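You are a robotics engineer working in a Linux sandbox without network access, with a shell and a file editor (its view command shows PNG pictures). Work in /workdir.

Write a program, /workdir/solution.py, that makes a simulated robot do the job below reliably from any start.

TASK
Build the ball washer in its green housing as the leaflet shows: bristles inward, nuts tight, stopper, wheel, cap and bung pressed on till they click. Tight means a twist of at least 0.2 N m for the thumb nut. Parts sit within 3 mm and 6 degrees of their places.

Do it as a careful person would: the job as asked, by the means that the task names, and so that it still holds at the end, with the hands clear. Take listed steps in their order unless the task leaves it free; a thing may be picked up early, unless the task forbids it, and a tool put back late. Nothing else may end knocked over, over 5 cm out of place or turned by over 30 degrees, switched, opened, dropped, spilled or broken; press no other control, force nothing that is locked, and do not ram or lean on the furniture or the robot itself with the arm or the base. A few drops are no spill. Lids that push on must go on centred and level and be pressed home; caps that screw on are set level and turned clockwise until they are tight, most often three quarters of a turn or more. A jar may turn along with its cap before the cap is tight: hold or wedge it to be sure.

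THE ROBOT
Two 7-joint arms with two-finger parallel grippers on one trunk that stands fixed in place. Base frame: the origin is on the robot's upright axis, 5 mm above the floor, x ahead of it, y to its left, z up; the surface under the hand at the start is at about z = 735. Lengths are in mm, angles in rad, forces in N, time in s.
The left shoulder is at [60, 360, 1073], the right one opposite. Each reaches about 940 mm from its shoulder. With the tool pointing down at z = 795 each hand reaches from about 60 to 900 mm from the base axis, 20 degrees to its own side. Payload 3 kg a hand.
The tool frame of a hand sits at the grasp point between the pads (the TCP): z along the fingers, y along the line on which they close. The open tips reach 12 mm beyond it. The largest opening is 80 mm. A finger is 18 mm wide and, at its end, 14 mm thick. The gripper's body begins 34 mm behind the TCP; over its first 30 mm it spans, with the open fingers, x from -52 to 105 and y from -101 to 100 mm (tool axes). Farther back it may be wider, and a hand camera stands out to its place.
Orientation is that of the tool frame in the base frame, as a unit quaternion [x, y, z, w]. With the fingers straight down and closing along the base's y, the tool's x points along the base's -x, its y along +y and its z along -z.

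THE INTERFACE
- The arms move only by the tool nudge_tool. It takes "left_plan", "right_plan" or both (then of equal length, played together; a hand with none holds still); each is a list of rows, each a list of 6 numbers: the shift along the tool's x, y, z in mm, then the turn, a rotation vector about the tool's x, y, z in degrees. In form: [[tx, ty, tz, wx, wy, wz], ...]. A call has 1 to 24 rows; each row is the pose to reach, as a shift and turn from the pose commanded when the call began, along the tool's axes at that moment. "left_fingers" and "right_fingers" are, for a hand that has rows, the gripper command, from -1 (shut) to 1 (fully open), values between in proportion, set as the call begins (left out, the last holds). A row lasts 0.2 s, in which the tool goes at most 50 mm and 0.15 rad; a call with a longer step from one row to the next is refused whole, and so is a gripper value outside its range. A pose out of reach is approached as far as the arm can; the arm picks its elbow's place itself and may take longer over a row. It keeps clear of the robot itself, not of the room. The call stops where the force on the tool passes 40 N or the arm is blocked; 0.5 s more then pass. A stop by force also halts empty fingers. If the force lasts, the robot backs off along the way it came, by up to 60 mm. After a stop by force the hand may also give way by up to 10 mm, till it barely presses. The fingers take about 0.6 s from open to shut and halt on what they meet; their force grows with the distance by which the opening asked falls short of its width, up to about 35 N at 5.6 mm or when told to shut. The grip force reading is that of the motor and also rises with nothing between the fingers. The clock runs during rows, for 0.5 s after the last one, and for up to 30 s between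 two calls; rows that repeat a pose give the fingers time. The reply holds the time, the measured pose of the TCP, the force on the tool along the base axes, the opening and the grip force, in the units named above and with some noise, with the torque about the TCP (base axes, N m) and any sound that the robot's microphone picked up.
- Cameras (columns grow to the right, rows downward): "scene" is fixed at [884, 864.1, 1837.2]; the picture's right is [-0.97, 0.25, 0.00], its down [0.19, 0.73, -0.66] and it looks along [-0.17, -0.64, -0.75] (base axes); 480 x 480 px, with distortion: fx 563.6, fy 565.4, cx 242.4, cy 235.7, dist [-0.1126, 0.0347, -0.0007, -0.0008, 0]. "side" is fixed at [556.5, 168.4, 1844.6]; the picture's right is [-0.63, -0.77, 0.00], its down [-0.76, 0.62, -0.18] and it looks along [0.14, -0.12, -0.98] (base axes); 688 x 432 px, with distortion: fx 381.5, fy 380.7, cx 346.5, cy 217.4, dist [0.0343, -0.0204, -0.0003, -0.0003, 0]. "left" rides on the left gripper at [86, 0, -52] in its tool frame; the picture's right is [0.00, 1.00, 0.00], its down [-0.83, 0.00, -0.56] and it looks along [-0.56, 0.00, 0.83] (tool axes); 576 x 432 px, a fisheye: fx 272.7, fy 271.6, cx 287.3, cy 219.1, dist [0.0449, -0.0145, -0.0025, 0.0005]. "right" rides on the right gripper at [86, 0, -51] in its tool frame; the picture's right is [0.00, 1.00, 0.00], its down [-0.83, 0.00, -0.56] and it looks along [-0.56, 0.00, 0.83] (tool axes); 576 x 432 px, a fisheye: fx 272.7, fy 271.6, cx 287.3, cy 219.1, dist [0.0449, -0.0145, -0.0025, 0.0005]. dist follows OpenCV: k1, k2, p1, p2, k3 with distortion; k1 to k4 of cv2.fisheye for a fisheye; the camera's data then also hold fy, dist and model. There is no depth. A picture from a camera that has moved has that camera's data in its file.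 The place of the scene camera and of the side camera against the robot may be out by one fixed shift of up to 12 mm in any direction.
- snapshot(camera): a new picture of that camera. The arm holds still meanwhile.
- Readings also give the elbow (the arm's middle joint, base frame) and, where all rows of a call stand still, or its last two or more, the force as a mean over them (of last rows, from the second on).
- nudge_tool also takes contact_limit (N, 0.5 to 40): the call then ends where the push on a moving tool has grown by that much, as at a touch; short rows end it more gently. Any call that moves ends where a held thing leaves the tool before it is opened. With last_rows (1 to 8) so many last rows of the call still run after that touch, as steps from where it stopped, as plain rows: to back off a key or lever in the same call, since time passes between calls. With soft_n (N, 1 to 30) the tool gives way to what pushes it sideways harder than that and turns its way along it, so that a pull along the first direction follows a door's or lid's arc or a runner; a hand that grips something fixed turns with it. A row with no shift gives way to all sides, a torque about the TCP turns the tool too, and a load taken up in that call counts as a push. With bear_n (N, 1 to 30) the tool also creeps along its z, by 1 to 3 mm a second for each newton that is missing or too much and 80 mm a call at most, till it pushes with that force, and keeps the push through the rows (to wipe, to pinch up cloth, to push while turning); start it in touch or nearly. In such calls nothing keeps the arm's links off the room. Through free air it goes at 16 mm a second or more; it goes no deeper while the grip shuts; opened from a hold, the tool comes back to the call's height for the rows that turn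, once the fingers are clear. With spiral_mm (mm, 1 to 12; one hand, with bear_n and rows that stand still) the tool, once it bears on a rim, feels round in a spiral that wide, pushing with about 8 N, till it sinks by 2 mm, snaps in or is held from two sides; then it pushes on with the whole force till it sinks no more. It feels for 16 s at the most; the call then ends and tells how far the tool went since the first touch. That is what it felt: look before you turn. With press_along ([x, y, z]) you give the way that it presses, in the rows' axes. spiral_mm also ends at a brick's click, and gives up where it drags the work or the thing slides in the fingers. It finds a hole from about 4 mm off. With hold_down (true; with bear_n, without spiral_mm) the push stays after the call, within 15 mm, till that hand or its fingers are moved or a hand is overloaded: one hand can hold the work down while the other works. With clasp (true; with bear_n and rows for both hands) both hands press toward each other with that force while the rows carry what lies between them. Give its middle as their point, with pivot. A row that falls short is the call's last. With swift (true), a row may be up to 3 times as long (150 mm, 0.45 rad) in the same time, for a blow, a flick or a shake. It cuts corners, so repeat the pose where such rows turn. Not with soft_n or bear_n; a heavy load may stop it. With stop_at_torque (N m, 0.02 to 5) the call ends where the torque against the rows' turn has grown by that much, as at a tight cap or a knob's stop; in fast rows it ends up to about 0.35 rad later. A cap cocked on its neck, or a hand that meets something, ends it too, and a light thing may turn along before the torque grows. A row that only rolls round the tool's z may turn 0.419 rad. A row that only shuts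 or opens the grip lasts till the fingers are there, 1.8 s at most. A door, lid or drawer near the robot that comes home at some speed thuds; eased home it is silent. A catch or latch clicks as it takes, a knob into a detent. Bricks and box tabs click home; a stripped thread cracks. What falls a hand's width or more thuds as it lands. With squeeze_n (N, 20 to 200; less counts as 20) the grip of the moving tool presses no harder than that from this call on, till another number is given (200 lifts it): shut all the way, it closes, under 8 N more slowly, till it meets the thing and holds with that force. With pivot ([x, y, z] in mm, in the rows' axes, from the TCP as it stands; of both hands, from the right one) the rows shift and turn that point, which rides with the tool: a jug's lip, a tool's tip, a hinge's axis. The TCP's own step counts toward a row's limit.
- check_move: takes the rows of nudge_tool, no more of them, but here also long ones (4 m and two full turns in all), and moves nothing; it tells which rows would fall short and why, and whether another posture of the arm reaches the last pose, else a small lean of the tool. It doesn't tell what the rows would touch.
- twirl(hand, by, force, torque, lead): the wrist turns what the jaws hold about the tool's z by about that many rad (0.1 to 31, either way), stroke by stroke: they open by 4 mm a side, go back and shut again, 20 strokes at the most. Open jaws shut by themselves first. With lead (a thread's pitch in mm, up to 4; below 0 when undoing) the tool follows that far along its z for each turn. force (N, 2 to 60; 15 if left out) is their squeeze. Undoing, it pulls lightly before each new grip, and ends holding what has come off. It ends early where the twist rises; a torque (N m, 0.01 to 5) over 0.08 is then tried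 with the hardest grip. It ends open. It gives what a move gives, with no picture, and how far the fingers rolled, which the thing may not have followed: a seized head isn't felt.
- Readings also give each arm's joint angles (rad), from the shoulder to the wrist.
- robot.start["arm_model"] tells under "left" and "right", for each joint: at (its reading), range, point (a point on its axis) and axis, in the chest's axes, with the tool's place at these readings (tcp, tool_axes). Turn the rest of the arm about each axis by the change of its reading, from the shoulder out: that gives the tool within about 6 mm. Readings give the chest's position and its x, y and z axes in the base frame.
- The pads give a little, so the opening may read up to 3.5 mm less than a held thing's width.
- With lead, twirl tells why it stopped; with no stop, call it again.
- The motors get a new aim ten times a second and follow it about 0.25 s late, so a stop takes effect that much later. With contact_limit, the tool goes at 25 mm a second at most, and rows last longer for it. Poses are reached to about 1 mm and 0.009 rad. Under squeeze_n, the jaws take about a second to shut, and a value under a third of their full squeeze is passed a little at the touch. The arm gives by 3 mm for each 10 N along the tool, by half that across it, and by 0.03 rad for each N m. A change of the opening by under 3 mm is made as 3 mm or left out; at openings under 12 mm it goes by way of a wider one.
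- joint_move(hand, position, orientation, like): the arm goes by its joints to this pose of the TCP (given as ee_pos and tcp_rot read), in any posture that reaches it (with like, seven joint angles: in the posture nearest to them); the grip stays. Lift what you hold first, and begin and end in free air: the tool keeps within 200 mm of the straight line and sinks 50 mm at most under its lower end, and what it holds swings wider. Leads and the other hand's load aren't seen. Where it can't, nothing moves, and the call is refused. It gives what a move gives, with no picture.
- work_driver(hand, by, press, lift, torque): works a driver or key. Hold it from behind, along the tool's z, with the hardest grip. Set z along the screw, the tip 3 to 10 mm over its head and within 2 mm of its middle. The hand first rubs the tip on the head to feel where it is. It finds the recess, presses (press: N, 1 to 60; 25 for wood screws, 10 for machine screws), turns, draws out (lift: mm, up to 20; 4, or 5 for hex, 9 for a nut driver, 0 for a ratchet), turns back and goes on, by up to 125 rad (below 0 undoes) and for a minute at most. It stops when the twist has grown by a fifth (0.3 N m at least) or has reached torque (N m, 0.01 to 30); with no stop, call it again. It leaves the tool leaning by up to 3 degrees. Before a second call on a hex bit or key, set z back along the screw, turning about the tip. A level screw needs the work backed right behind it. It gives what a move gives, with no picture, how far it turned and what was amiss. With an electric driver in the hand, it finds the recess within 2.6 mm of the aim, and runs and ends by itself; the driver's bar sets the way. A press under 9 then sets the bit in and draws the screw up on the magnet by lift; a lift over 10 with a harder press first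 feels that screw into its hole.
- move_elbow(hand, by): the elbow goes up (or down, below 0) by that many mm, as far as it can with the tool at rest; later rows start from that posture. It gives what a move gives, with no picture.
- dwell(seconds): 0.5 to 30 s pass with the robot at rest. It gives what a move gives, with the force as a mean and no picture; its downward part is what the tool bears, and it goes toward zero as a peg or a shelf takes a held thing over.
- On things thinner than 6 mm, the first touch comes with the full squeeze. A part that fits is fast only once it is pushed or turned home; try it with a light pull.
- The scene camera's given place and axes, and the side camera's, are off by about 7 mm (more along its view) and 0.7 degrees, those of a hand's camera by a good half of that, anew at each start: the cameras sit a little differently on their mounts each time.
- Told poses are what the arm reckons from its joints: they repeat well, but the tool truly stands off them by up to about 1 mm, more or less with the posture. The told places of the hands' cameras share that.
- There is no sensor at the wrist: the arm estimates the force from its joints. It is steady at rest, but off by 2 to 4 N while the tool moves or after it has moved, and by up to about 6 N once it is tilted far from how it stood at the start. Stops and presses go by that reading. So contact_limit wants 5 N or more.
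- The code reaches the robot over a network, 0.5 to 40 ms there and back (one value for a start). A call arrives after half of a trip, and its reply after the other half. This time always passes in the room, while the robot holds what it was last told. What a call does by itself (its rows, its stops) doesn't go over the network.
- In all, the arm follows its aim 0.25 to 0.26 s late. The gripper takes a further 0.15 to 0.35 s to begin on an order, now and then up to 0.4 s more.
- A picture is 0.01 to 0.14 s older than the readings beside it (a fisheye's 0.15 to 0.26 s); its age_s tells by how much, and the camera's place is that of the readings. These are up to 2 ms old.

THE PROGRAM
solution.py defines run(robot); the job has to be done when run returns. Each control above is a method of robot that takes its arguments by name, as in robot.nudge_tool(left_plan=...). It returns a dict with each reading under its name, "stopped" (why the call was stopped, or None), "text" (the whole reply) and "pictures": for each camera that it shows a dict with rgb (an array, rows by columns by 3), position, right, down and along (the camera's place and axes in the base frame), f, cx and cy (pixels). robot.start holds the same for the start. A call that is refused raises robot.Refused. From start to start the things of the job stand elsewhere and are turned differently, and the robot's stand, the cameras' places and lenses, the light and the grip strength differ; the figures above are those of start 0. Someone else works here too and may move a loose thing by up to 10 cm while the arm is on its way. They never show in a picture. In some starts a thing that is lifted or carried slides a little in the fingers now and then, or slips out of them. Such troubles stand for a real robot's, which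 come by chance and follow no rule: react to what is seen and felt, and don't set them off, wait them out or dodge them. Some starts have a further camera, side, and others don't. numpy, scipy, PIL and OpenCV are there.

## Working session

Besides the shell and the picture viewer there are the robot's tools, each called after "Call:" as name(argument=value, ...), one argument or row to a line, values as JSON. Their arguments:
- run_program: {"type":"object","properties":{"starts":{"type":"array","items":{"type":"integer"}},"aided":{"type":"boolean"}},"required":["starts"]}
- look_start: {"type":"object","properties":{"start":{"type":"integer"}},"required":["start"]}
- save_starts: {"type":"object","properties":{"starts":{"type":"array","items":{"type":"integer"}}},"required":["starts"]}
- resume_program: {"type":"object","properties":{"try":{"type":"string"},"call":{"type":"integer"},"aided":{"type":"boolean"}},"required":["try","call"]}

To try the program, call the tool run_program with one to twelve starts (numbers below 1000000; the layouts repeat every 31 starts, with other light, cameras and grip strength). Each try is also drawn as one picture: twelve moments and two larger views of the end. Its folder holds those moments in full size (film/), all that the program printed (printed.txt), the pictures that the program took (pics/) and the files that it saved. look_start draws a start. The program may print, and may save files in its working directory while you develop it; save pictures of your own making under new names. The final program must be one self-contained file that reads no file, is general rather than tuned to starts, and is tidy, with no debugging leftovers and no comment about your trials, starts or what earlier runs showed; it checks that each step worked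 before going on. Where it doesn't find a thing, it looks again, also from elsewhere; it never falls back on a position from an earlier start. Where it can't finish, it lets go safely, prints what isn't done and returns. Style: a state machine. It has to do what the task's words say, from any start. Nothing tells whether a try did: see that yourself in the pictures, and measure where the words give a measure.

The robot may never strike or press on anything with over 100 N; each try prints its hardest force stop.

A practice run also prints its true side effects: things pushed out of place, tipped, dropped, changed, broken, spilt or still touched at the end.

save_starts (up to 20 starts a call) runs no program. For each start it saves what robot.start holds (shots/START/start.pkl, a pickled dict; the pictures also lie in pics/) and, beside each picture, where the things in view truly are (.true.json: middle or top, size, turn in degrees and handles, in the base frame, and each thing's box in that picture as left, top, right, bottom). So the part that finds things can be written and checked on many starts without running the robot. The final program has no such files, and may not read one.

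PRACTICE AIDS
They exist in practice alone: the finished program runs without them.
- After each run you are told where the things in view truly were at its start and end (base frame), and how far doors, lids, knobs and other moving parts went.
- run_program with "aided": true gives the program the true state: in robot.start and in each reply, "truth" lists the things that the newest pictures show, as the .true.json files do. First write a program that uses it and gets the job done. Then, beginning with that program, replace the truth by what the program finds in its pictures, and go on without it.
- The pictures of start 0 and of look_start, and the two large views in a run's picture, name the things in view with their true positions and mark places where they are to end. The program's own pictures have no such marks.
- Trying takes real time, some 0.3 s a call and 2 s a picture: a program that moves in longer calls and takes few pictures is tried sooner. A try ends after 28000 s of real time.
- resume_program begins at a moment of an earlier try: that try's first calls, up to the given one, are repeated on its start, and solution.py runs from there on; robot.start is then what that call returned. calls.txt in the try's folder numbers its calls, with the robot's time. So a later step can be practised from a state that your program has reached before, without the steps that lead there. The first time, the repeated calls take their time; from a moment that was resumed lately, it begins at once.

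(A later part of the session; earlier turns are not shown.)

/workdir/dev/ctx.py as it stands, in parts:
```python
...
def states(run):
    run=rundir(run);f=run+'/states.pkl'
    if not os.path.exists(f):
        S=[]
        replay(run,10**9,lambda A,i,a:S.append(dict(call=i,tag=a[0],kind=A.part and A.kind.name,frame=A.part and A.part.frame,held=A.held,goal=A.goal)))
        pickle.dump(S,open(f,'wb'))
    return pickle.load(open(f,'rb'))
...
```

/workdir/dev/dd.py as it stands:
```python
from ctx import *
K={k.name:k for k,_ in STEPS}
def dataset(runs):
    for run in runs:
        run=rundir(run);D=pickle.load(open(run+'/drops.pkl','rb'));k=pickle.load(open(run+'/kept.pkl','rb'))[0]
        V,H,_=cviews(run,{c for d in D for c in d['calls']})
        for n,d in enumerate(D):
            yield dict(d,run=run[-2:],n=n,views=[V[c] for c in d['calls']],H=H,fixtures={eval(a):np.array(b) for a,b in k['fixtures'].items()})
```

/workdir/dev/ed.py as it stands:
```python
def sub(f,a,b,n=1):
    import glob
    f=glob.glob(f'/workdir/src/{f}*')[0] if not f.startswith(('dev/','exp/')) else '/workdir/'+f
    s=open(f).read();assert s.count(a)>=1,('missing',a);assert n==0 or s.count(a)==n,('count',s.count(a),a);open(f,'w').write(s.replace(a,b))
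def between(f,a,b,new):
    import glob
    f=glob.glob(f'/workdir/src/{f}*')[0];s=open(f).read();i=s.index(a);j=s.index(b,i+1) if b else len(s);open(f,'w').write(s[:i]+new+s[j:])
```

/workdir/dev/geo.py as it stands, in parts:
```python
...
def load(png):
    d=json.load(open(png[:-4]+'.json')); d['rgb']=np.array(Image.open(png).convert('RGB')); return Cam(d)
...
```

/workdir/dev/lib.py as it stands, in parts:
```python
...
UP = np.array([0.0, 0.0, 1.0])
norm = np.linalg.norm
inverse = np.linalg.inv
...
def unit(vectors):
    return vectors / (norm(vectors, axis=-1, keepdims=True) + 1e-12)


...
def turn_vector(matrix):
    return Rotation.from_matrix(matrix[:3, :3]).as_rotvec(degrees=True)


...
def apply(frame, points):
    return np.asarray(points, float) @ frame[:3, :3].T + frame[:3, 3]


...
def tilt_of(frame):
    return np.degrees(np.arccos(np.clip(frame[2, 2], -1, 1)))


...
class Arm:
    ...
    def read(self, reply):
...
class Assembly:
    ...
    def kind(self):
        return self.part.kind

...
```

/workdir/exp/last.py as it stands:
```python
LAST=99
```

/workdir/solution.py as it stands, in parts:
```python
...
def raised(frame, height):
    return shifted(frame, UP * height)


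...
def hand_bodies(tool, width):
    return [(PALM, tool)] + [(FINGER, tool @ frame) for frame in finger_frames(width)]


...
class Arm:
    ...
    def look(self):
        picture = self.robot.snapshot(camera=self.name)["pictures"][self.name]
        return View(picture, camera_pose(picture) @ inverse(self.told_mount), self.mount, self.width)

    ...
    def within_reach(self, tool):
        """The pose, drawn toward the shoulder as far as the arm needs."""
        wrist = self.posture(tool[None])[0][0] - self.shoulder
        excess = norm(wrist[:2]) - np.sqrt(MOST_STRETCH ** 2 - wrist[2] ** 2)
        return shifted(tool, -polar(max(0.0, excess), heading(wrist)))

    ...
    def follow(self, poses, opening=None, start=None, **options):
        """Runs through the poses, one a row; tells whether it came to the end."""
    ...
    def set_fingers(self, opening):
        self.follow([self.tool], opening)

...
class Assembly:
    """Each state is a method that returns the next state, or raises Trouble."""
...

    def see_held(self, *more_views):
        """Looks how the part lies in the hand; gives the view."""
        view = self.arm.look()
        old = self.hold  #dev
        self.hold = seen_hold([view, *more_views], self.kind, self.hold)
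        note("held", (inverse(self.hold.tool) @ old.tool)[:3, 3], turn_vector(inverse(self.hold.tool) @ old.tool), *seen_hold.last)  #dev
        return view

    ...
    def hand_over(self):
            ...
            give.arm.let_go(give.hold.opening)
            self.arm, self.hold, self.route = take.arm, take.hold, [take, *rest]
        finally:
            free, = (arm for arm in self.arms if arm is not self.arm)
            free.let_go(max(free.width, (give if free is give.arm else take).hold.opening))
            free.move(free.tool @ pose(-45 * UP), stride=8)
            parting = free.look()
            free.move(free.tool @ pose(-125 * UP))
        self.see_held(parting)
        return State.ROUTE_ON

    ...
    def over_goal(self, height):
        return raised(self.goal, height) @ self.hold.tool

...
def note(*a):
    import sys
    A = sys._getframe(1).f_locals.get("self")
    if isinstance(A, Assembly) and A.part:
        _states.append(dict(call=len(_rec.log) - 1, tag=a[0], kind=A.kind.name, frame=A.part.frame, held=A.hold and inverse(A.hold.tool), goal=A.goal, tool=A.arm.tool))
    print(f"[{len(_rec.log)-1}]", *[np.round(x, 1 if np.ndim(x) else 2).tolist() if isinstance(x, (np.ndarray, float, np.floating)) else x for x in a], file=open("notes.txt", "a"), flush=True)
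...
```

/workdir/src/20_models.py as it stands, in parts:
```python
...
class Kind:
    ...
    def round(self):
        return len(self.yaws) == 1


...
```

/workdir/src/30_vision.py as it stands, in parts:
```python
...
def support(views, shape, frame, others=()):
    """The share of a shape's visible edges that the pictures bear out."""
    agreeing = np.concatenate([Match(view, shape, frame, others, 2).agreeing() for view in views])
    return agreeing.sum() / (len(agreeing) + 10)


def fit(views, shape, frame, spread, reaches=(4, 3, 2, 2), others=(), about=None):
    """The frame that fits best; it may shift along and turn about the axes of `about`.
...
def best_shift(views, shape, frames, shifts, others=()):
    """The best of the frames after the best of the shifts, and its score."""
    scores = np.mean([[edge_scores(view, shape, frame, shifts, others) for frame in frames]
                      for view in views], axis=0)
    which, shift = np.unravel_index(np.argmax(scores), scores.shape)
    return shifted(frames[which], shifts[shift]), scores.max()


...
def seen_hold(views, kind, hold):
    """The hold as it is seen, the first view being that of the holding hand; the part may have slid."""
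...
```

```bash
        placed = about @ pose(state[:3], turn(state[3:6])) @ within
        return [(view, shape, shifted(placed, state[6:]) if off else placed, others) for view, off in zip(views, foreign)]

    return sights(refine(sights, np.maximum([*spread, *[1.5] * 3 * any(foreign)], 1e-3), reaches))[0][2]


''')
sub('30','''    """The frame of an upright thing that stands near a guess, and its support."""''','''    """The frame of a thing that stands or lies near a guess, and its support."""''')
sub('30','''    frame = fit(views, kind.shape, frame, (3, 3, 0.1, 0, 0, 0 if kind.round else 3), others=others)
''','''    frame = fit(views, kind.shape, frame, (3, 3, 0.1, 0, 0, 0 if kind.round else 3), others=others,
                about=pose(apply(frame, kind.shape.middle)))
''')
sub('30','''def finger_sights''','''def tint(view, kind, frame):  #dev
    return float(sample(view.mask(kind.colour), view.project(apply(frame, kind.inside))).mean())  #dev


def seen_at(views, kind, frame, others):
    """Whether a part that its mate guides is at a frame, and not higher or askew."""
    found, _ = best_shift(views, kind.shape, [frame], lattice(0.5, 0.5, np.arange(-3, 16)), others)
    found = fit(views, kind.shape, found, (0.15, 0.15, 3, 1, 1, 0 if kind.round else 1), others=others)
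    note("verify", (found - frame)[:3, 3], tilt_of(found), support(views, kind.shape, found, others))  #dev
    return (support(views, kind.shape, found, others) > 0.42 and tilt_of(found) < 3
            and norm((found - frame)[:3, 3]) < 2.8)


def seen_hold(views, kind, hold):
    """The hold as it is seen, the first view being that of the holding hand; the part may have slid."""
    shape, tool = kind.shape, views[0].tool
    hand = hand_bodies(tool, views[0].width)
    frame = tool @ inverse(hold.tool)
    tilted = [tool @ pose(0, turn((0, angle, 0))) @ inverse(hold.tool) for angle in range(-12, 13, 3)]
    slid, _ = best_shift(views, shape, tilted, lattice(10, 0.7)[:, (0, 2, 1)] @ tool[:3, :3].T, hand)
    slid = fit(views, shape, slid, (1.5, 0.5, 1.5, 0.7, 3, 0.7), others=hand, about=tool)
    spread = (0.2, 0.4, 0.1, 0.5, 1.5, 0.5) if len(views) == 1 else (1.5, 0.5, 1.5, 0.7, 3, 0.7)
    steady = fit(views, shape, frame, spread, (8, 6, 4, 3, 2, 2), hand, about=tool)
    shares = [support(views, shape, frame, hand) for frame in (steady, slid)]
    seen_hold.last = (*shares, (inverse(tool) @ slid @ hold.tool)[:3, 3], turn_vector(inverse(tool) @ slid @ hold.tool)[1])  #dev
    return replace(hold, tool=inverse(slid if shares[1] > max(0.4, shares[0] + 0.15) else steady) @ tool)


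def finger_sights''')
# fallen
sub('55','for other, frame in [(LEAFLET, bench.fixtures[LEAFLET.shape]), *bench.known()]:','for other, frame in bench.known():')
sub('55','''

class Trace:''','''SURE = 0.58             # the merit of a part that is really there


def on_edges(views, kind, frame):
    return best_shift(views, kind.shape, [frame], lattice(3, 1.5, (-3, -1.5, 0, 1.5, 3)))


def look_alikes(views, kind, frame, others):
    """A frame and those turned end for end, each fitted, with how well edges and bristles bear it out."""
    shape = kind.shape
    for flip in FLIPS[:2 if kind.round else 4]:
        variant, _ = on_edges(views, kind, frame @ pose(shape.middle, turn(flip)) @ pose(-shape.middle))
        variant = fit_free(views, kind, variant, others, (6, 4, 3, 2, 2))
        bristles = np.mean([view.bristle_contrast(shape, variant, others) for view in views])
        yield support(views, shape, variant, others) + bristles, variant


def checked_frame(views, kind, frame, others):
    """The frame of a held part, which may have been taken for one of its look-alikes."""
    merits, frames = zip(*look_alikes(views, kind, frame, others))
    checked_frame.last = np.round(merits, 2).tolist()  #dev
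    return frames[np.argmax(merits) if max(merits) > merits[0] + 0.08 else 0]


class Trace:''')
sub('55','''    def __init__(self, views, kind, middle, reach, bench):
        self.views, self.kind, self.reach, self.bench = views, kind, reach, bench
''','''    def __init__(self, views, part, middle, reach, bench):
        self.views, self.reach, self.bench = views, reach, bench
        self.kind, self.last_frame = kind, _ = part.kind, part.frame
''')
between('55','    def on_edges(self','    def likely','')
sub('55','sorted(map(self.on_edges, frames),','sorted((on_edges(self.views, self.kind, frame) for frame in frames),')
sub('55','AREA *','0.6 *');sub('55','GRAV *','0.012 *')
between('55','    def variants(self',None,'''    def variants(self, frame):
        for merit, variant in look_alikes(self.views, self.kind, frame, self.bench.around(frame)):
            cloud = apply(variant, self.points[self.coloured] + self.kind.shape.middle)
            if self.kind is not RING or tilt_of(variant) < 90:
                yield merit + 0.3 * np.mean([trace.filled(cloud)[0] for trace in self.traces]), variant

    def best(self, lead):
        """The merit and the frame of the likeliest way for the part to stand or lie near a lead."""
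        frames = self.likely(self.swarm(lead))
        for height in {lead[2] - self.relief.above(lead), self.bench.table + self.kind.stands}:
            frames += find(self.views, self.kind, np.append(lead[:2], height), self.size + 10)
        if norm((self.last_frame[:3, 3] - lead)[:2]) < self.size + 20:
            frames.append(self.last_frame)
        found = [entry for frame in frames for entry in self.variants(frame)]
        for _, frame in sorted(found, key=lambda entry: -entry[0])[:3]:
            found += self.variants(frame)
        self.found = found  #dev
        merit, frame = max(found, key=lambda entry: entry[0])
        if tilt_of(frame) * self.size < 110:
            frame = moved(frame, np.append((0, 0, 0), swing(frame[:3, 2], UP)), apply(frame, self.kind.shape.middle))
        return merit, frame

    def promising(self):
        """The middles of what may be the part, the likeliest first."""
        found = sorted(map(self.best, self.leads(4)), key=lambda entry: -entry[0])
        return [apply(frame, self.kind.shape.middle) for merit, frame in found if merit > 0.7 * SURE]

''')
sub('70','.best([lead])','.best(lead)')
sub('dev/recorder.py','held=A.held,','held=A.hold and inverse(A.hold.tool),')
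s=open('recorder.py').read();i=s.index('def keep(A)');j=s.index('def run(robot)')
s=s[:i]+'''def told(route):
    return ">".join(f"{t.arm.name[0]}{t.hold.width:g}@{t.hold.tool[2,3]:.0f}/{np.degrees(np.arccos(np.clip(-t.hold.tool[2,2],-1,1))):.0f}" for t in route[::2]) + f" {route_cost(route):.1f}"
def keep(A):
    shapes = {id(v): k for k, v in _named(Shape).items()}
    kinds = {id(v): k for k, v in _named(Kind).items()}
    _kept.append(dict(call=len(_rec.log) - 1 + (RESUME['call'] + 1 if 'RESUME' in globals() else 0), done=sum((p.seat is not None) + (p.done and p.kind is NUT) for p in A.bench.parts), mounts={a.name: a.mount.tolist() for a in A.arms},
        fixtures=[(shapes[id(k)], v.tolist()) for k, v in A.bench.fixtures], leaflet=[f.tolist() for _, f in A.bench.leaflet],
        parts=[(kinds[id(p.kind)], p.frame.tolist(), None if p.seat is None else [s is p.seat for s in STEPS[p.kind]].index(True), p.turns, p.done, p.lost, None if p.taken_at is None else p.taken_at.tolist()) for p in A.bench.parts]))
    _pickle.dump(_kept, open("kept.pkl", "wb"))
def bench_from(k):
    B = Bench(np.array(k["fixtures"][0][1]))
    B.fixtures = [(eval(n), np.array(v)) for n, v in k["fixtures"]]; B.leaflet = [(LEAFLET, np.array(f)) for f in k["leaflet"]]
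    for n, f, s, turns, done, lost, taken in k["parts"]:
        B.parts.append(Part(eval(n), np.array(f), lost, taken and np.array(taken), None if s is None else STEPS[eval(n)][s], turns, done))
    return B
def _resumed(A):
    for a in A.arms: a.mount = np.array(RESUME["mounts"][a.name])
    A.bench = bench_from(RESUME)
    return State.CHOOSE
'''+s[j:]
open('recorder.py','w').write(s)
sub('dev/ctx.py',"np.array(k['fixtures']['HOUSING'])","np.array(dict(k['fixtures'])['HOUSING'])")
E
cd .. && cat > build.sh <<'E'
#!/bin/bash
# build.sh [experiment.py] : library for offline work, and solution.py with the recorder
cd /workdir
(cat src/*.py; sed -n '/^def told/,/^def keep/p; /^def bench_from/,/^def _resumed/p' dev/recorder.py | grep -v '^def keep\|^def _resumed'; echo 'def note(*a): pass') > dev/lib.py
cat src/*.py $@ dev/recorder.py > solution.py
E
./build.sh exp/last.py && python -m pyflakes solution.py; cd dev; cat > t_held.py <<'E'
from ctx import *
from dd import K
import multiprocessing as mp,lib,collections
cv2.setNumThreads(1)
def work(run):
    S=states(run);out=[];held=None
    V,H,_=cviews(run,{s['call'] for s in S if s['tag'] in('held','verify')})
    for s in S:
        k=K[s['kind']]
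        if s['tag']=='width': hold=Hold(inverse(s['held']),0,0,0);h0=hold
        if s['tag']=='held' and V[s['call']].width>3:
            hold=seen_hold([V[s['call']]],k,hold);a,b,d,r=seen_hold.last;ch=inverse(hold.tool)@h0.tool
            out.append((run[-2:],s['call'],k.name,a,b,d,r,ch[:3,3],turn_vector(ch)))
    return out
R=sum(mp.Pool(2).map(work,sorted(glob.glob(f'/workdir/runs/{sys.argv[1]}*'))),[])
for k in K:
    r=[x for x in R if x[2]==k]
    if r: print(k,len(r),'steady',np.percentile([x[3] for x in r],[0,50]).round(2),'gain',np.percentile([x[4]-x[3] for x in r],[50,90,100]).round(2),'slid',np.median([x[5] for x in r],0).round(1),np.std([x[5] for x in r],0).round(1),np.median([x[6] for x in r]).round(1),'total',np.mean([x[7] for x in r],0).round(1),np.std([x[7] for x in r],0).round(1),np.mean([x[8] for x in r],0).round(1),np.std([x[8] for x in r],0).round(1))
for x in R:
    if x[4]>x[3]+0.12: print(*x[:3],round(x[3],2),round(x[4],2),x[5].round(1),round(x[6],1))
E
time python t_held.py 025
```

```text
python3.13: No module named pyflakes
Traceback (most recent call last):
  File "/workdir/dev/t_held.py", line 2, in <module>
    from dd import K
  File "/workdir/dev/dd.py", line 2, in <module>
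    K={k.name:k for k,_ in STEPS}
                    ^^^
TypeError: cannot unpack non-iterable Kind object

real	0m0.535s
user	0m0.685s
sys	0m0.028s
```

```bash
cd /workdir/dev && sed -i 's/for k,_ in STEPS/for k in STEPS/' dd.py && time python t_held.py 025
```

```text
floor brush 36 steady [0.53 0.81] gain [0.01 0.19 0.35] slid [-0.1 -0.   0.2] [1.3 0.2 0.8] 0.3 total [-0.3 -0.   0.6] [0.4 0.3 0.6] [-0.   0.7  0. ] [0.2 0.7 0. ]
stiff brush 93 steady [0.4  0.77] gain [0.02 0.1  0.41] slid [-0.7  0.   0.6] [1.5 0.2 1.2] 0.4 total [0.  0.  0.1] [0.5 0.3 0.5] [ 0.1 -0.1 -0. ] [0.4 1.4 0.3]
soft brush 80 steady [0.44 0.71] gain [0.02 0.14 0.26] slid [ 0.2  0.  -0.1] [2.3 0.2 2. ] -0.1 total [0.1 0.1 0. ] [0.8 0.3 0.8] [ 0.1 -0.2  0. ] [0.4 1.9 0.3]
seal ring 22 steady [0.56 0.76] gain [0.   0.04 0.26] slid [ 0.1  0.1 -0.2] [1.1 0.2 0.3] 0.0 total [ 0.2  0.3 -0. ] [0.8 0.3 0. ] [-0.1 -0.   0.5] [0.3 0.3 0.9]
rotor brush 21 steady [0.49 0.64] gain [0.07 0.11 0.15] slid [ 2.  -0.1 -0.2] [1.4 0.2 1.6] -2.1 total [ 0.2 -0.  -0. ] [0.7 0.3 0.3] [ 0.1 -0.4 -0. ] [0.3 0.7 0. ]
cover 21 steady [0.19 0.78] gain [0.   0.02 0.62] slid [ 0. -0. -0.] [0.2 0.1 1.3] -0.1 total [ 0.1 -0.   0.5] [0.3 0.2 1.8] [ 0.1 -0.1  0.2] [0.1 0.2 0.1]
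thumb nut 49 steady [0.11 0.66] gain [0.05 0.15 0.65] slid [-0.4 -0.   0.2] [1.3 0.2 0.9] 1.6 total [-0.1 -0.1 -0. ] [1.  0.3 0.8] [0.  1.9 0. ] [0.1 1.3 0. ]
stopper 6 steady [0.57 0.66] gain [0.02 0.12 0.16] slid [-0.1 -0.1  0.1] [0.9 0.2 0.3] -0.2 total [-1.  -0.3  0.4] [1.1 0.1 0.4] [-0.   0.8  0. ] [0.  1.1 0. ]
bearing bush 6 steady [0.56 0.65] gain [0.14 0.16 0.18] slid [-1.6 -0.1  0.8] [0.3 0.2 0.5] 1.4 total [-0.5 -0.4  0. ] [0.5 0.2 0.2] [ 0.1  0.6 -0. ] [0.1 1.1 0. ]
wheel 3 steady [0.6 0.6] gain [0.05 0.09 0.1 ] slid [-2.1 -0.2  1.1] [0.  0.1 0.2] -0.2 total [-0.  0.  0.] [0.  0.2 0. ] [-0.1  0.6  0. ] [0.1 0.1 0. ]
groove brush 3 steady [0.56 0.6 ] gain [0. 0. 0.] slid [-0.9  0.1  0.7] [4.  0.  3.2] 0.5 total [0.3 0.  0.1] [0.1 0.  0.1] [-0.2 -0.3  0. ] [0. 0. 0.]
towel post 3 steady [0.53 0.68] gain [-0.01  0.17  0.22] slid [-0.7  0.  -0.3] [0.5 0.1 0.3] -0.0 total [-0.8 -0.1 -0.9] [0. 0. 0.] [-0.1  3.3 -0. ] [0.  0.1 0. ]
cap 3 steady [0.51 0.56] gain [0.06 0.09 0.09] slid [-1.6 -0.1  1.1] [1.1 0.1 0.8] -0.8 total [-0.2  0.  -0.1] [0.1 0.1 0. ] [-0.   0.1  0. ] [0.  0.1 0. ]
bung 3 steady [0.53 0.58] gain [0.02 0.04 0.05] slid [-2.2 -0.   1. ] [0.7 0.1 0.6] 3.0 total [-0.1  0.2 -0. ] [0.  0.1 0. ] [ 0.  -2.1 -0. ] [0.1 0.2 0. ]
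31 107 floor brush 0.54 0.88 [-0.5 -0.5  1.5] 0.7
31 233 stiff brush 0.7 0.82 [ 1.5 -0.2 -1.4] 2.3
32 102 floor brush 0.66 0.82 [-1.   0.2  0.8] 0.5
32 188 stiff brush 0.4 0.8 [-0.8  0.   2.2] 0.4
32 221 stiff brush 0.51 0.72 [ 3.1 -0.  -1.9] -8.6
32 226 stiff brush 0.64 0.88 [-1.9 -0.   3.8] 10.1
32 260 soft brush 0.62 0.8 [ 2.5  0.2 -2. ] -7.8
32 336 soft brush 0.51 0.71 [0.2 0.1 1.3] -1.5
32 494 thumb nut 0.11 0.77 [-1.9  0.1  2.8] 2.6
34 102 floor brush 0.68 0.82 [-0.5  0.8  0.8] 1.0
34 107 floor brush 0.68 0.84 [-0.5 -0.   0.8] 1.5
35 104 floor brush 0.53 0.65 [-4.9 -0.2  2.5] 4.7
35 110 floor brush 0.54 0.69 [-4.8 -0.   3.1] -11.8
35 419 rotor brush 0.53 0.68 [ 3.1 -0.1 -1.3] -2.4
36 104 floor brush 0.6 0.81 [-0.7 -0.1  1.8] 1.8
36 334 soft brush 0.44 0.7 [-1.  -0.2  3.3] 1.1
37 342 soft brush 0.64 0.78 [ 2.4  0.3 -0.6] -2.4
37 450 cover 0.19 0.81 [-0.  -0.   6.1] 0.3
37 484 thumb nut 0.39 0.64 [ 2.8 -0.1 -2.3] 2.1
37 565 thumb nut 0.6 0.74 [ 1.9  0.2 -1.3] 2.9
40 330 soft brush 0.61 0.76 [ 2.4  0.1 -1. ] -1.7
40 391 rotor brush 0.6 0.75 [1.3 0.2 1.2] -2.8
40 476 thumb nut 0.55 0.73 [-2.3 -0.2  1. ] 4.1
40 516 thumb nut 0.59 0.75 [-0.1  0.1 -0.5] 2.7
40 1190 stopper 0.57 0.74 [-2.1 -0.3  0.8] 2.0
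40 1230 bearing bush 0.56 0.7 [-2.2 -0.1  1.2] 1.1
40 1235 bearing bush 0.67 0.81 [-1.7 -0.   1.1] 0.2
40 1355 towel post 0.53 0.75 [-0.7 -0.1 -0.8] 3.5
41 98 floor brush 0.57 0.91 [-0.6 -0.3  1.1] 0.2
41 250 soft brush 0.62 0.77 [ 1.9  0.2 -2.1] -8.1
41 255 soft brush 0.68 0.84 [-2.6 -0.1  3.5] 8.6
41 1133 bearing bush 0.67 0.82 [-1.6 -0.1  0.4] 2.1
41 1137 bearing bush 0.64 0.82 [-1.6 -0.1  0.4] 2.4
43 146 stiff brush 0.61 0.73 [-2.3 -0.2  1.5] 1.4
43 149 stiff brush 0.54 0.7 [-2.5 -0.2  1.6] 2.3
43 187 stiff brush 0.6 0.76 [-2.1  0.4  1.6] 2.0
43 291 soft brush 0.61 0.78 [-1.6  0.5  0.5] 2.8
43 326 soft brush 0.6 0.74 [-0.1  0.1  0.7] -2.2
52 95 floor brush 0.63 0.84 [-0.2 -0.1  1.4] 1.2
54 342 soft brush 0.46 0.61 [ 1.8  0.5 -1.9] -0.2
54 536 thumb nut 0.6 0.74 [-1.  -0.2  0.2] 2.5
61 386 seal ring 0.56 0.82 [3.7 0.5 0.1] -0.4
real	0m28.842s
user	0m48.272s
sys	0m2.534s
```

```bash
cd /workdir/dev && python - <<'E'
from ed import *
between('30','def seen_hold','def finger_sights','''def seen_hold(view, kind, hold):
    """The hold as the hand's own camera sees it; the part may have slid down between the pads."""
    shape, tool = kind.shape, view.tool
    frame, closing = tool @ inverse(hold.tool), tool[:3, 1]
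    slides = np.outer(np.arange(-4, 14, 0.4), unit(closing * closing[2] - UP))
    frames = [fit([view], shape, start, (0.25, 0.4, 0.15, 0.6, 1.5, 0.6), (6, 4, 3, 2, 2), about=tool)
              for start in (frame, best_shift([view], shape, [frame], slides)[0])]
    steady, slid = (support([view], shape, frame) for frame in frames)
    seen_hold.last = (steady, slid, (inverse(tool) @ frames[1] @ hold.tool)[:3, 3], turn_vector(inverse(tool) @ frames[1] @ hold.tool)[1])  #dev
    return replace(hold, tool=inverse(frames[int(slid > max(0.4, steady + 0.1))]) @ tool)


''')
s=open('t_held.py').read()
s=s.replace("seen_hold([V[s['call']]],k,hold)","seen_hold(V[s['call']],k,h0)").replace("S=states(run);","S=states(run);L=pickle.load(open(run+'/rec.pkl','rb'));")
s=s.replace("            out.append((","""            v=V[s['call']];T=[t for t in L[s['call']][2].get('truth',[]) if k.name in t['name'] and norm(t['centre']-v.tool[:3,3])<90]
            e=[np.nan]*4
            if T:
                t=min(T,key=lambda t:norm(t['centre']-v.tool[:3,3]));ex=unit(v.tool[:3,0]*(1,1,0))
                e=[(apply(f,k.shape.middle)-t['centre'])@ex for f in(v.tool@inverse(h0.tool),v.tool@inverse(hold.tool))]+[tilt_of(f)-t['tilt'] for f in(v.tool@inverse(h0.tool),v.tool@inverse(hold.tool))]
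            out.append((""").replace("turn_vector(ch)))","turn_vector(ch),e))")
s=s.replace("""'slid',np.median([x[5] for x in r],0).round(1),np.std([x[5] for x in r],0).round(1),np.median([x[6] for x in r]).round(1),""","""'err',np.sqrt(np.nanmean(np.square([x[9] for x in r]),0)).round(2),""").replace('x[3]+0.12','x[3]+0.1')
open('t_held.py','w').write(s)
E
cd .. && ./build.sh exp/last.py; cd dev; python -W ignore t_held.py 025
```

```text
floor brush 36 steady [0.54 0.68] gain [0.03 0.22 0.29] err [0.81 0.69 0.36 0.6 ] total [-0.2 -0.   0.3] [0.3 0.3 0.4] [-0.   0.3  0. ] [0.2 0.5 0. ]
stiff brush 93 steady [0.41 0.76] gain [0.   0.08 0.38] err [0.9  0.96 0.49 0.71] total [ 0.  -0.   0.1] [0.1 0.2 0.4] [0.2 0.  0. ] [0.3 0.9 0.3]
soft brush 80 steady [0.35 0.71] gain [0.   0.09 0.35] err [0.87 0.84 0.49 0.84] total [0.  0.1 0.1] [0.1 0.2 0.5] [0.1 0.1 0. ] [0.4 0.9 0.2]
seal ring 22 steady [0.53 0.74] gain [-0.03  0.03  0.05] err [2.54 1.43 0.43 0.36] total [ 0.1  0.2 -0. ] [0.1 0.3 0. ] [-0.1  0.   0.5] [0.3 0.2 0.8]
rotor brush 21 steady [0.47 0.64] gain [-0.01  0.01  0.03] err [1.15 1.09 0.43 0.59] total [ 0.  -0.1  0. ] [0.1 0.3 0.1] [ 0.1 -0.3 -0. ] [0.3 0.5 0. ]
cover 21 steady [0.12 0.77] gain [0.   0.   0.64] err [0.75 0.71 0.42 0.38] total [ 0.1 -0.   0.5] [0.2 0.2 1.8] [ 0.1 -0.2  0.2] [0.1 0.2 0.1]
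thumb nut 49 steady [0.18 0.65] gain [0.   0.08 0.49] err [0.78 0.71 0.55 1.45] total [-0.1 -0.1  0.1] [0.2 0.2 0.6] [0.  1.2 0. ] [0.1 0.9 0. ]
stopper 6 steady [0.57 0.69] gain [0.01 0.02 0.03] err [nan nan nan nan] total [-0.  -0.1  0. ] [0.1 0.1 0. ] [-0.   0.1  0. ] [0.1 0.4 0. ]
bearing bush 6 steady [0.58 0.63] gain [0.03 0.07 0.1 ] err [0.87 0.87 0.4  0.95] total [-0.2 -0.3 -0.1] [0.1 0.2 0. ] [ 0.2  0.3 -0. ] [0.1 0.9 0. ]
wheel 3 steady [0.57 0.58] gain [-0.02 -0.01 -0.01] err [nan nan nan nan] total [-0.   0.   0.1] [0.  0.2 0. ] [-0.1  0.6  0. ] [0.1 0.  0. ]
groove brush 3 steady [0.59 0.6 ] gain [0.   0.01 0.01] err [0.47 0.36 0.32 0.39] total [0.2 0.  0.2] [0. 0. 0.] [-0.2 -0.2  0. ] [0. 0. 0.]
towel post 3 steady [0.48 0.5 ] gain [0.04 0.08 0.09] err [0.66 0.72 1.3  1.36] total [ 0.1 -0.   0.1] [0.1 0.  0. ] [ 0.1 -0.1  0.1] [0. 0. 0.]
cap 3 steady [0.47 0.56] gain [0.   0.02 0.02] err [nan nan nan nan] total [-0.2  0.  -0.1] [0.1 0.  0. ] [-0.  0.  0.] [0.  0.1 0. ]
bung 3 steady [0.5  0.52] gain [0.02 0.04 0.04] err [nan nan nan nan] total [-0.1  0.1 -0. ] [0.1 0.1 0. ] [-0.  -1.1  0. ] [0.1 0.5 0. ]
31 107 floor brush 0.54 0.7 [-0.3 -0.5  1. ] 0.2
31 185 stiff brush 0.72 0.83 [ 0.1 -0.3 -0.3] 0.1
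32 188 stiff brush 0.41 0.79 [-0.1 -0.1  2. ] -0.3
32 190 stiff brush 0.43 0.8 [-0.1 -0.1  2. ] -0.1
32 226 stiff brush 0.71 0.88 [ 0.  -0.   1.9] 1.2
32 230 stiff brush 0.7 0.88 [0.1 0.  1.9] 1.2
32 265 soft brush 0.74 0.85 [0.  0.1 0.8] 0.1
32 336 soft brush 0.51 0.71 [0.1 0.1 1.2] -1.4
32 342 soft brush 0.51 0.72 [0.  0.2 1.9] 0.2
32 346 soft brush 0.48 0.65 [0.1 0.  2. ] -0.1
32 494 thumb nut 0.18 0.67 [-0.9 -0.1  2.7] 1.1
32 497 thumb nut 0.2 0.61 [-0.9 -0.1  2.7] 1.6
34 102 floor brush 0.68 0.79 [-0.3  0.8  0.4] 0.3
36 104 floor brush 0.6 0.71 [-0.4 -0.1  1.5] 0.3
36 111 floor brush 0.54 0.68 [-0.3 -0.3  1.2] 1.0
36 334 soft brush 0.4 0.71 [ 0.2 -0.5  2.1] 0.7
36 336 soft brush 0.35 0.69 [-0.1 -0.4  2.3] 1.0
37 450 cover 0.2 0.81 [ 0.2 -0.2  6. ] 0.0
37 452 cover 0.12 0.76 [ 0.1 -0.2  6. ] 0.1
37 484 thumb nut 0.43 0.53 [-0.2 -0.2 -0.5] 0.6
37 489 thumb nut 0.51 0.62 [-0.2 -0.2 -0.5] 1.0
41 98 floor brush 0.57 0.86 [-0.4 -0.3  0.6] 0.0
41 103 floor brush 0.59 0.83 [-0.2 -0.4  0.6] 0.5
41 107 floor brush 0.57 0.85 [-0.3 -0.4  0.6] 0.5
43 146 stiff brush 0.59 0.73 [-0.1 -0.2  0.4] -1.6
43 296 soft brush 0.64 0.74 [-0.   0.3 -0.8] -0.9
43 300 soft brush 0.57 0.7 [ 0.   0.3 -0.8] -0.4
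52 95 floor brush 0.63 0.84 [-0.1 -0.1  1.2] 1.1
52 100 floor brush 0.6 0.89 [-0.  -0.3  1.2] 1.2
52 104 floor brush 0.67 0.81 [ 0.1 -0.3  0.9] 0.5
```

```bash
cd /workdir/dev && python - <<'E'
from ed import *
sub('30','(0.25, 0.4, 0.15, 0.6, 1.5, 0.6)','(0.15, 0.3, 0.3, 0.3, 0.2, 0.5)')
sub('70','see_held(self, *more_views)','see_held(self)')
sub('70','seen_hold([view, *more_views],','seen_hold(view,')
sub('70','''        self.see_held(parting)
''','''        frame = fit([self.arm.look(), parting], self.kind.shape, self.held_frame, (1, 0.4, 1, 0.5, 2, 0.5),
                    others=hand_bodies(self.arm.tool, self.arm.width), about=self.arm.tool)
        note("passed", (inverse(self.arm.tool) @ frame @ self.hold.tool)[:3, 3], turn_vector(inverse(self.arm.tool) @ frame @ self.hold.tool))  #dev
        self.hold = replace(self.hold, tool=inverse(frame) @ self.arm.tool)
''')
E
cd .. && cat > exp/inject.py <<'E'

_carry = Assembly.carry
_dropped = set()
def _carry_and_drop(self):
    rng = np.random.default_rng(int(abs(self.part.taken_at[:3, 3].sum()) * 1000)); arm = self.arm
    if self.part not in _dropped:
        _dropped.add(self.part)
        if rng.random() < DROP.get(self.kind.name, DROP.get("*", 0)):
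            self.goal = self.route[-1].frame
            end = self.over_goal(self.kind.entry + 25); level = max(end[2, 3], self.bench.table + 114 + self.hold.tool[2, 3])
            top = arm.within_reach(raised(arm.tool, level - arm.tool[2, 3]))
            way = arm.way(arm.tool, top, 30) + arm.way(top, arm.within_reach(raised(end, level - end[2, 3])), 30)
            cut = rng.integers(1, max(3, len(way) - 4))
            arm.follow(way[:cut]); arm.follow(way[cut:cut + 3], opening=arm.width + 10); note("INJECTED"); arm.set_fingers(0)
    return _carry(self)
Assembly.carry = _carry_and_drop
E
cat > exp/cfg.py <<'E'
LAST=4
DROP={"stiff brush":0.7}
E
./build.sh exp/cfg.py exp/inject.py && cat > dev/names.py <<'E'
# undefined and unused names
import ast,sys,builtins,re
src=open(sys.argv[1]).read();t=ast.parse(src)
defs=set(dir(builtins));uses=set();attrs=set()
for n in ast.walk(t):
    if isinstance(n,(ast.FunctionDef,ast.ClassDef)): defs.add(n.name)
    elif isinstance(n,ast.arg): defs.add(n.arg)
    elif isinstance(n,ast.alias): defs.add(n.asname or n.name)
    elif isinstance(n,ast.ExceptHandler) and n.name: defs.add(n.name)
    elif isinstance(n,ast.Name): (uses if isinstance(n.ctx,ast.Load) else defs).add(n.id)
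    elif isinstance(n,ast.Attribute): (attrs if isinstance(n.ctx,ast.Load) else defs).add(n.attr)
print('undefined',uses-defs);print('unused',sorted(defs-uses-attrs-set(dir(builtins))))
import numpy,cv2
from scipy.spatial.transform import Rotation
known=set().union(*map(dir,(numpy,cv2,numpy.ndarray,Rotation,str,list,dict,set,numpy.linalg,numpy.random,numpy.random.Generator,__import__('itertools'))))
print('attrs',sorted(attrs-defs-known))
E
python dev/names.py solution.py
```

```text
undefined {'RESUME'}
unused ['_', '__getattr__', '__init__', 'approach', 'choose', 'draw_free', 'finish', 'grasp', 'hand_over', 'insert', 'press', 'put_down', 'recover', 'release', 'route_on', 'screw', 'search', 'survey', 'tighten', 'verify']
attrs ['_getframe', 'dwell', 'f_locals', 'format_exc', 'joint_move', 'move_elbow', 'nudge_tool', 'process_time', 'snapshot']
```

Call:
run_program(
  starts=[33,39,42,44,50,53],
  aided=true,
)

```text
start 33: the program ran to its end; ended at 339 s after 235 calls; force stops 0; side effects: none; picture: runs/031_start33/film.png
truly, at the start (base frame, mm): floor brush middle [629.0, 386.0, 751.0], turned -102.0 degrees; stiff brush middle [632.0, -200.0, 774.0], turned -94.0 degrees; soft brush middle [626.0, -294.0, 774.0], turned -94.0 degrees; stiff brush middle [629.0, -247.0, 774.0], turned -94.0 degrees; soft brush middle [623.0, -341.0, 774.0], turned -94.0 degrees; stiff brush middle [616.0, -435.0, 774.0], turned -94.0 degrees; soft brush middle [619.0, -388.0, 774.0], turned -94.0 degrees; rotor brush middle [729.0, -435.0, 781.0], turned -97.0 degrees; seal ring middle [769.0, -281.0, 742.0], turned -95.0 degrees; washer cover middle [828.0, 263.0, 759.0], turned -96.0 degrees; bearing bush middle [628.0, 168.0, 756.0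], turned -86.0 degrees; towel post middle [672.0, 253.0, 792.0], turned -86.0 degrees; groove brush middle [677.0, 178.0, 781.0], turned -86.0 degrees; thumb nut middle [545.0, -52.0, 744.0], turned -105.0 degrees; thumb nut middle [528.0, -235.0, 744.0], turned -79.0 degrees; thumb nut middle [567.0, -326.0, 744.0], turned -86.0 degrees
truly, at the end (base frame, mm): floor brush middle [749.0, -11.0, 767.0], turned 176.0 degrees; stiff brush middle [807.0, 15.0, 786.0], turned -65.0 degrees; soft brush middle [626.0, -294.0, 774.0], turned -94.0 degrees; stiff brush middle [743.0, -73.0, 786.0], turned 175.0 degrees; soft brush middle [623.0, -341.0, 774.0], turned -94.0 degrees; stiff brush middle [698.0, 26.0, 785.0], turned 54.0 degrees; soft brush middle [619.0, -388.0, 774.0], turned -94.0 degrees; rotor brush middle [729.0, -435.0, 781.0], turned -97.0 degrees; seal ring middle [769.0, -281.0, 742.0], turned -95.0 degrees; washer cover middle [828.0, 263.0, 759.0], turned -96.0 degrees; bearing bush middle [628.0, 168.0, 756.0], turned -86.0 degrees; towel post middle [672.0, 253.0, 792.0], turned -86.0 degrees; groove brush middle [677.0, 178.0, 781.0], turned -86.0 degrees; thumb nut middle [545.0, -52.0, 744.0], turned -105.0 degrees; thumb nut middle [528.0, -235.0, 744.0], turned -79.0 degrees; thumb nut middle [567.0, -326.0, 744.0], turned -86.0 degrees
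Not done: soft brush, seal ring, rotor brush, cover, thumb nut, stopper, bearing bush, wheel, groove brush, towel post, cap, bung
cpu 23 calls 236

start 39: the program ran to its end; ended at 571 s after 371 calls; force stops 0; side effects: none; picture: runs/031_start39/film.png
truly, at the start (base frame, mm): floor brush middle [565.0, 572.0, 753.0], turned -96.0 degrees; stiff brush middle [701.0, -66.0, 776.0], turned -87.0 degrees; soft brush middle [707.0, -160.0, 776.0], turned -87.0 degrees; stiff brush middle [704.0, -113.0, 776.0], turned -87.0 degrees; soft brush middle [710.0, -207.0, 776.0], turned -87.0 degrees; stiff brush middle [715.0, -301.0, 776.0], turned -87.0 degrees; soft brush middle [712.0, -254.0, 776.0], turned -87.0 degrees; rotor brush middle [795.0, -208.0, 783.0], turned -105.0 degrees; seal ring middle [839.0, -50.0, 744.0], turned -81.0 degrees; washer cover middle [765.0, 480.0, 760.0], turned -82.0 degrees; bearing bush middle [584.0, 314.0, 758.0], turned -74.0 degrees; towel post middle [609.0, 407.0, 794.0], turned -74.0 degrees; groove brush middle [630.0, 335.0, 783.0], turned -74.0 degrees; thumb nut middle [578.0, 87.0, 746.0], turned -59.0 degrees; thumb nut middle [593.0, 14.0, 746.0], turned -67.0 degrees; thumb nut middle [674.0, -9.0, 746.0], turned -100.0 degrees
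truly, at the end (base frame, mm): floor brush middle [747.0, 169.0, 769.0], turned 176.0 degrees; stiff brush middle [796.0, 208.0, 787.0], turned -52.0 degrees; soft brush middle [707.0, -160.0, 776.0], turned -87.0 degrees; stiff brush middle [689.0, 193.0, 787.0], turned 68.0 degrees; soft brush middle [710.0, -207.0, 776.0], turned -87.0 degrees; stiff brush middle [756.0, 107.0, 787.0], turned -173.0 degrees; soft brush middle [712.0, -254.0, 776.0], turned -87.0 degrees; rotor brush middle [795.0, -208.0, 783.0], turned -105.0 degrees; seal ring middle [839.0, -50.0, 744.0], turned -81.0 degrees; washer cover middle [765.0, 480.0, 760.0], turned -82.0 degrees; bearing bush middle [584.0, 314.0, 758.0], turned -74.0 degrees; towel post middle [609.0, 407.0, 794.0], turned -74.0 degrees; groove brush middle [630.0, 335.0, 783.0], turned -74.0 degrees; thumb nut middle [578.0, 87.0, 746.0], turned -59.0 degrees; thumb nut middle [593.0, 14.0, 746.0], turned -67.0 degrees; thumb nut middle [674.0, -9.0, 746.0], turned -100.0 degrees
carry (stiff brush): it slipped out of the fingers
Not done: soft brush, seal ring, rotor brush, cover, thumb nut, stopper, bearing bush, wheel, groove brush, towel post, cap, bung
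cpu 49 calls 372

start 42: the program ran to its end; ended at 1017 s after 582 calls; force stops 0; side effects: none; picture: runs/031_start42/film.png
truly, at the start (base frame, mm): floor brush middle [655.0, 403.0, 755.0], turned -73.0 degrees; stiff brush middle [649.0, -217.0, 778.0], turned -94.0 degrees; soft brush middle [644.0, -311.0, 778.0], turned -94.0 degrees; stiff brush middle [646.0, -264.0, 778.0], turned -94.0 degrees; soft brush middle [641.0, -358.0, 778.0], turned -94.0 degrees; stiff brush middle [635.0, -452.0, 778.0], turned -94.0 degrees; soft brush middle [638.0, -405.0, 778.0], turned -94.0 degrees; rotor brush middle [732.0, -448.0, 785.0], turned -73.0 degrees; seal ring middle [778.0, -265.0, 745.0], turned -94.0 degrees; washer cover middle [871.0, 279.0, 762.0], turned -123.0 degrees; bearing bush middle [619.0, 183.0, 760.0], turned -97.0 degrees; towel post middle [678.0, 259.0, 796.0], turned -97.0 degrees; groove brush middle [669.0, 184.0, 785.0], turned -97.0 degrees; thumb nut middle [569.0, -175.0, 748.0], turned -111.0 degrees; thumb nut middle [551.0, -224.0, 748.0], turned -83.0 degrees; thumb nut middle [577.0, -280.0, 748.0], turned -96.0 degrees
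truly, at the end (base frame, mm): floor brush middle [746.0, -28.0, 771.0], turned -160.0 degrees; stiff brush middle [740.0, -90.0, 789.0], turned 175.0 degrees; soft brush middle [644.0, -311.0, 778.0], turned -94.0 degrees; stiff brush middle [802.0, -1.0, 789.0], turned -65.0 degrees; soft brush middle [641.0, -358.0, 778.0], turned -94.0 degrees; stiff brush middle [693.0, 8.0, 789.0], turned 56.0 degrees; soft brush middle [638.0, -405.0, 778.0], turned -94.0 degrees; rotor brush middle [735.0, -447.0, 785.0], turned -73.0 degrees; seal ring middle [823.0, -320.0, 745.0], turned -99.0 degrees; washer cover middle [871.0, 279.0, 762.0], turned -123.0 degrees; bearing bush middle [619.0, 183.0, 760.0], turned -97.0 degrees; towel post middle [678.0, 259.0, 796.0], turned -97.0 degrees; groove brush middle [669.0, 184.0, 785.0], turned -97.0 degrees; thumb nut middle [569.0, -175.0, 748.0], turned -111.0 degrees; thumb nut middle [551.0, -224.0, 748.0], turned -83.0 degrees; thumb nut middle [577.0, -280.0, 748.0], turned -96.0 degrees
carry (stiff brush): it slipped out of the fingers
draw_free (stiff brush): it lay too awkwardly to be picked up
draw_free (stiff brush): it lay too awkwardly to be picked up
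carry (stiff brush): it slipped out of the fingers
carry (stiff brush): it slipped out of the fingers
Not done: soft brush, seal ring, rotor brush, cover, thumb nut, stopper, bearing bush, wheel, groove brush, towel post, cap, bung
cpu 190 calls 583

start 44: the program ran to its end; ended at 490 s after 311 calls; force stops 0; side effects: none; picture: runs/031_start44/film.png
truly, at the start (base frame, mm): floor brush middle [675.0, 330.0, 747.0], turned -93.0 degrees; stiff brush middle [646.0, -248.0, 770.0], turned -102.0 degrees; soft brush middle [626.0, -340.0, 770.0], turned -102.0 degrees; stiff brush middle [636.0, -294.0, 770.0], turned -102.0 degrees; soft brush middle [617.0, -386.0, 770.0], turned -102.0 degrees; stiff brush middle [597.0, -478.0, 770.0], turned -102.0 degrees; soft brush middle [607.0, -432.0, 770.0], turned -102.0 degrees; rotor brush middle [708.0, -464.0, 777.0], turned -100.0 degrees; seal ring middle [783.0, -336.0, 737.0], turned -99.0 degrees; washer cover middle [867.0, 191.0, 754.0], turned -108.0 degrees; bearing bush middle [641.0, 115.0, 752.0], turned -90.0 degrees; towel post middle [691.0, 197.0, 788.0], turned -90.0 degrees; groove brush middle [691.0, 122.0, 777.0], turned -90.0 degrees; thumb nut middle [551.0, -168.0, 740.0], turned -121.0 degrees; thumb nut middle [571.0, -229.0, 740.0], turned -102.0 degrees; thumb nut middle [534.0, -331.0, 740.0], turned -76.0 degrees
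truly, at the end (base frame, mm): floor brush middle [756.0, -84.0, 763.0], turned -116.0 degrees; stiff brush middle [745.0, -146.0, 781.0], turned 170.0 degrees; soft brush middle [626.0, -340.0, 770.0], turned -102.0 degrees; stiff brush middle [815.0, -63.0, 781.0], turned -70.0 degrees; soft brush middle [616.0, -386.0, 770.0], turned -102.0 degrees; stiff brush middle [707.0, -44.0, 781.0], turned 50.0 degrees; soft brush middle [607.0, -432.0, 770.0], turned -102.0 degrees; rotor brush middle [708.0, -464.0, 777.0], turned -100.0 degrees; seal ring middle [783.0, -336.0, 737.0], turned -99.0 degrees; washer cover middle [867.0, 191.0, 754.0], turned -108.0 degrees; bearing bush middle [641.0, 115.0, 752.0], turned -90.0 degrees; towel post middle [691.0, 197.0, 788.0], turned -90.0 degrees; groove brush middle [691.0, 122.0, 777.0], turned -90.0 degrees; thumb nut middle [551.0, -168.0, 740.0], turned -121.0 degrees; thumb nut middle [571.0, -229.0, 740.0], turned -102.0 degrees; thumb nut middle [534.0, -331.0, 740.0], turned -76.0 degrees
carry (stiff brush): it slipped out of the fingers
Not done: soft brush, seal ring, rotor brush, cover, thumb nut, stopper, bearing bush, wheel, groove brush, towel post, cap, bung
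cpu 50 calls 312

start 50: the program ran to its end; ended at 876 s after 531 calls; force stops 0; side effects: none; picture: runs/031_start50/film.png
truly, at the start (base frame, mm): floor brush middle [787.0, 7.0, 746.0], turned -131.0 degrees; stiff brush middle [474.0, -512.0, 769.0], turned -128.0 degrees; soft brush middle [415.0, -585.0, 769.0], turned -128.0 degrees; stiff brush middle [444.0, -548.0, 769.0], turned -128.0 degrees; soft brush middle [386.0, -622.0, 769.0], turned -128.0 degrees; stiff brush middle [327.0, -696.0, 769.0], turned -128.0 degrees; soft brush middle [357.0, -659.0, 769.0], turned -128.0 degrees; rotor brush middle [362.0, -785.0, 776.0], turned -113.0 degrees; seal ring middle [562.0, -682.0, 736.0], turned -116.0 degrees; washer cover middle [896.0, -225.0, 753.0], turned -109.0 degrees; bearing bush middle [613.0, -183.0, 751.0], turned -122.0 degrees; towel post middle [699.0, -141.0, 787.0], turned -122.0 degrees; groove brush middle [659.0, -204.0, 776.0], turned -122.0 degrees; thumb nut middle [407.0, -476.0, 739.0], turned -132.0 degrees; thumb nut middle [439.0, -405.0, 739.0], turned -164.0 degrees; thumb nut middle [365.0, -455.0, 739.0], turned -113.0 degrees
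truly, at the end (base frame, mm): floor brush middle [640.0, -420.0, 762.0], turned -14.0 degrees; stiff brush middle [702.0, -427.0, 780.0], turned -96.0 degrees; soft brush middle [415.0, -585.0, 769.0], turned -128.0 degrees; stiff brush middle [614.0, -362.0, 780.0], turned 24.0 degrees; soft brush middle [386.0, -622.0, 769.0], turned -128.0 degrees; stiff brush middle [603.0, -471.0, 780.0], turned 144.0 degrees; soft brush middle [357.0, -659.0, 769.0], turned -128.0 degrees; rotor brush middle [362.0, -785.0, 776.0], turned -113.0 degrees; seal ring middle [562.0, -682.0, 736.0], turned -116.0 degrees; washer cover middle [896.0, -225.0, 753.0], turned -109.0 degrees; bearing bush middle [613.0, -183.0, 751.0], turned -122.0 degrees; towel post middle [699.0, -141.0, 787.0], turned -122.0 degrees; groove brush middle [659.0, -204.0, 776.0], turned -122.0 degrees; thumb nut middle [407.0, -476.0, 739.0], turned -132.0 degrees; thumb nut middle [439.0, -405.0, 739.0], turned -164.0 degrees; thumb nut middle [365.0, -455.0, 739.0], turned -113.0 degrees
carry (stiff brush): it slipped out of the fingers
carry (stiff brush): it slipped out of the fingers
Not done: soft brush, seal ring, rotor brush, cover, thumb nut, stopper, bearing bush, wheel, groove brush, towel post, cap, bung
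cpu 130 calls 532

start 53: the program ran to its end; ended at 697 s after 339 calls; force stops 0; side effects: none; picture: runs/031_start53/film.png
truly, at the start (base frame, mm): floor brush middle [689.0, 323.0, 764.0], turned -106.0 degrees; stiff brush middle [639.0, -268.0, 787.0], turned -101.0 degrees; soft brush middle [621.0, -360.0, 787.0], turned -101.0 degrees; stiff brush middle [630.0, -314.0, 787.0], turned -101.0 degrees; soft brush middle [611.0, -406.0, 787.0], turned -101.0 degrees; stiff brush middle [593.0, -498.0, 787.0], turned -101.0 degrees; soft brush middle [602.0, -452.0, 787.0], turned -101.0 degrees; rotor brush middle [669.0, -469.0, 794.0], turned -120.0 degrees; seal ring middle [794.0, -350.0, 754.0], turned -97.0 degrees; washer cover middle [855.0, 188.0, 771.0], turned -100.0 degrees; bearing bush middle [618.0, 121.0, 769.0], turned -97.0 degrees; towel post middle [677.0, 196.0, 805.0], turned -97.0 degrees; groove brush middle [668.0, 122.0, 794.0], turned -97.0 degrees; thumb nut middle [555.0, -148.0, 757.0], turned -97.0 degrees; thumb nut middle [567.0, -215.0, 757.0], turned -119.0 degrees; thumb nut middle [549.0, -353.0, 757.0], turned -65.0 degrees
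truly, at the end (base frame, mm): floor brush middle [747.0, -85.0, 780.0], turned -146.0 degrees; stiff brush middle [638.0, -270.0, 787.0], turned -101.0 degrees; soft brush middle [619.0, -363.0, 787.0], turned -101.0 degrees; stiff brush middle [757.0, -292.0, 757.0], turned -113.0 degrees; soft brush middle [610.0, -409.0, 787.0], turned -101.0 degrees; stiff brush middle [592.0, -501.0, 787.0], turned -101.0 degrees; soft brush middle [601.0, -455.0, 787.0], turned -101.0 degrees; rotor brush middle [669.0, -469.0, 794.0], turned -120.0 degrees; seal ring middle [826.0, -391.0, 754.0], turned -100.0 degrees; washer cover middle [855.0, 188.0, 771.0], turned -100.0 degrees; bearing bush middle [618.0, 121.0, 769.0], turned -97.0 degrees; towel post middle [677.0, 196.0, 805.0], turned -97.0 degrees; groove brush middle [668.0, 122.0, 794.0], turned -97.0 degrees; thumb nut middle [555.0, -148.0, 757.0], turned -97.0 degrees; thumb nut middle [567.0, -215.0, 757.0], turned -119.0 degrees; thumb nut middle [549.0, -353.0, 757.0], turned -65.0 degrees
carry (stiff brush): it slipped out of the fingers
draw_free (stiff brush): it lay too awkwardly to be picked up
draw_free (stiff brush): it lay too awkwardly to be picked up
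draw_free (stiff brush): it lay too awkwardly to be picked up
draw_free (stiff brush): it lay too awkwardly to be picked up
draw_free (stiff brush): it lay too awkwardly to be picked up
Not done: stiff brush, soft brush, seal ring, rotor brush, cover, thumb nut, stopper, bearing bush, wheel, groove brush, towel post, cap, bung
cpu 184 calls 340
```

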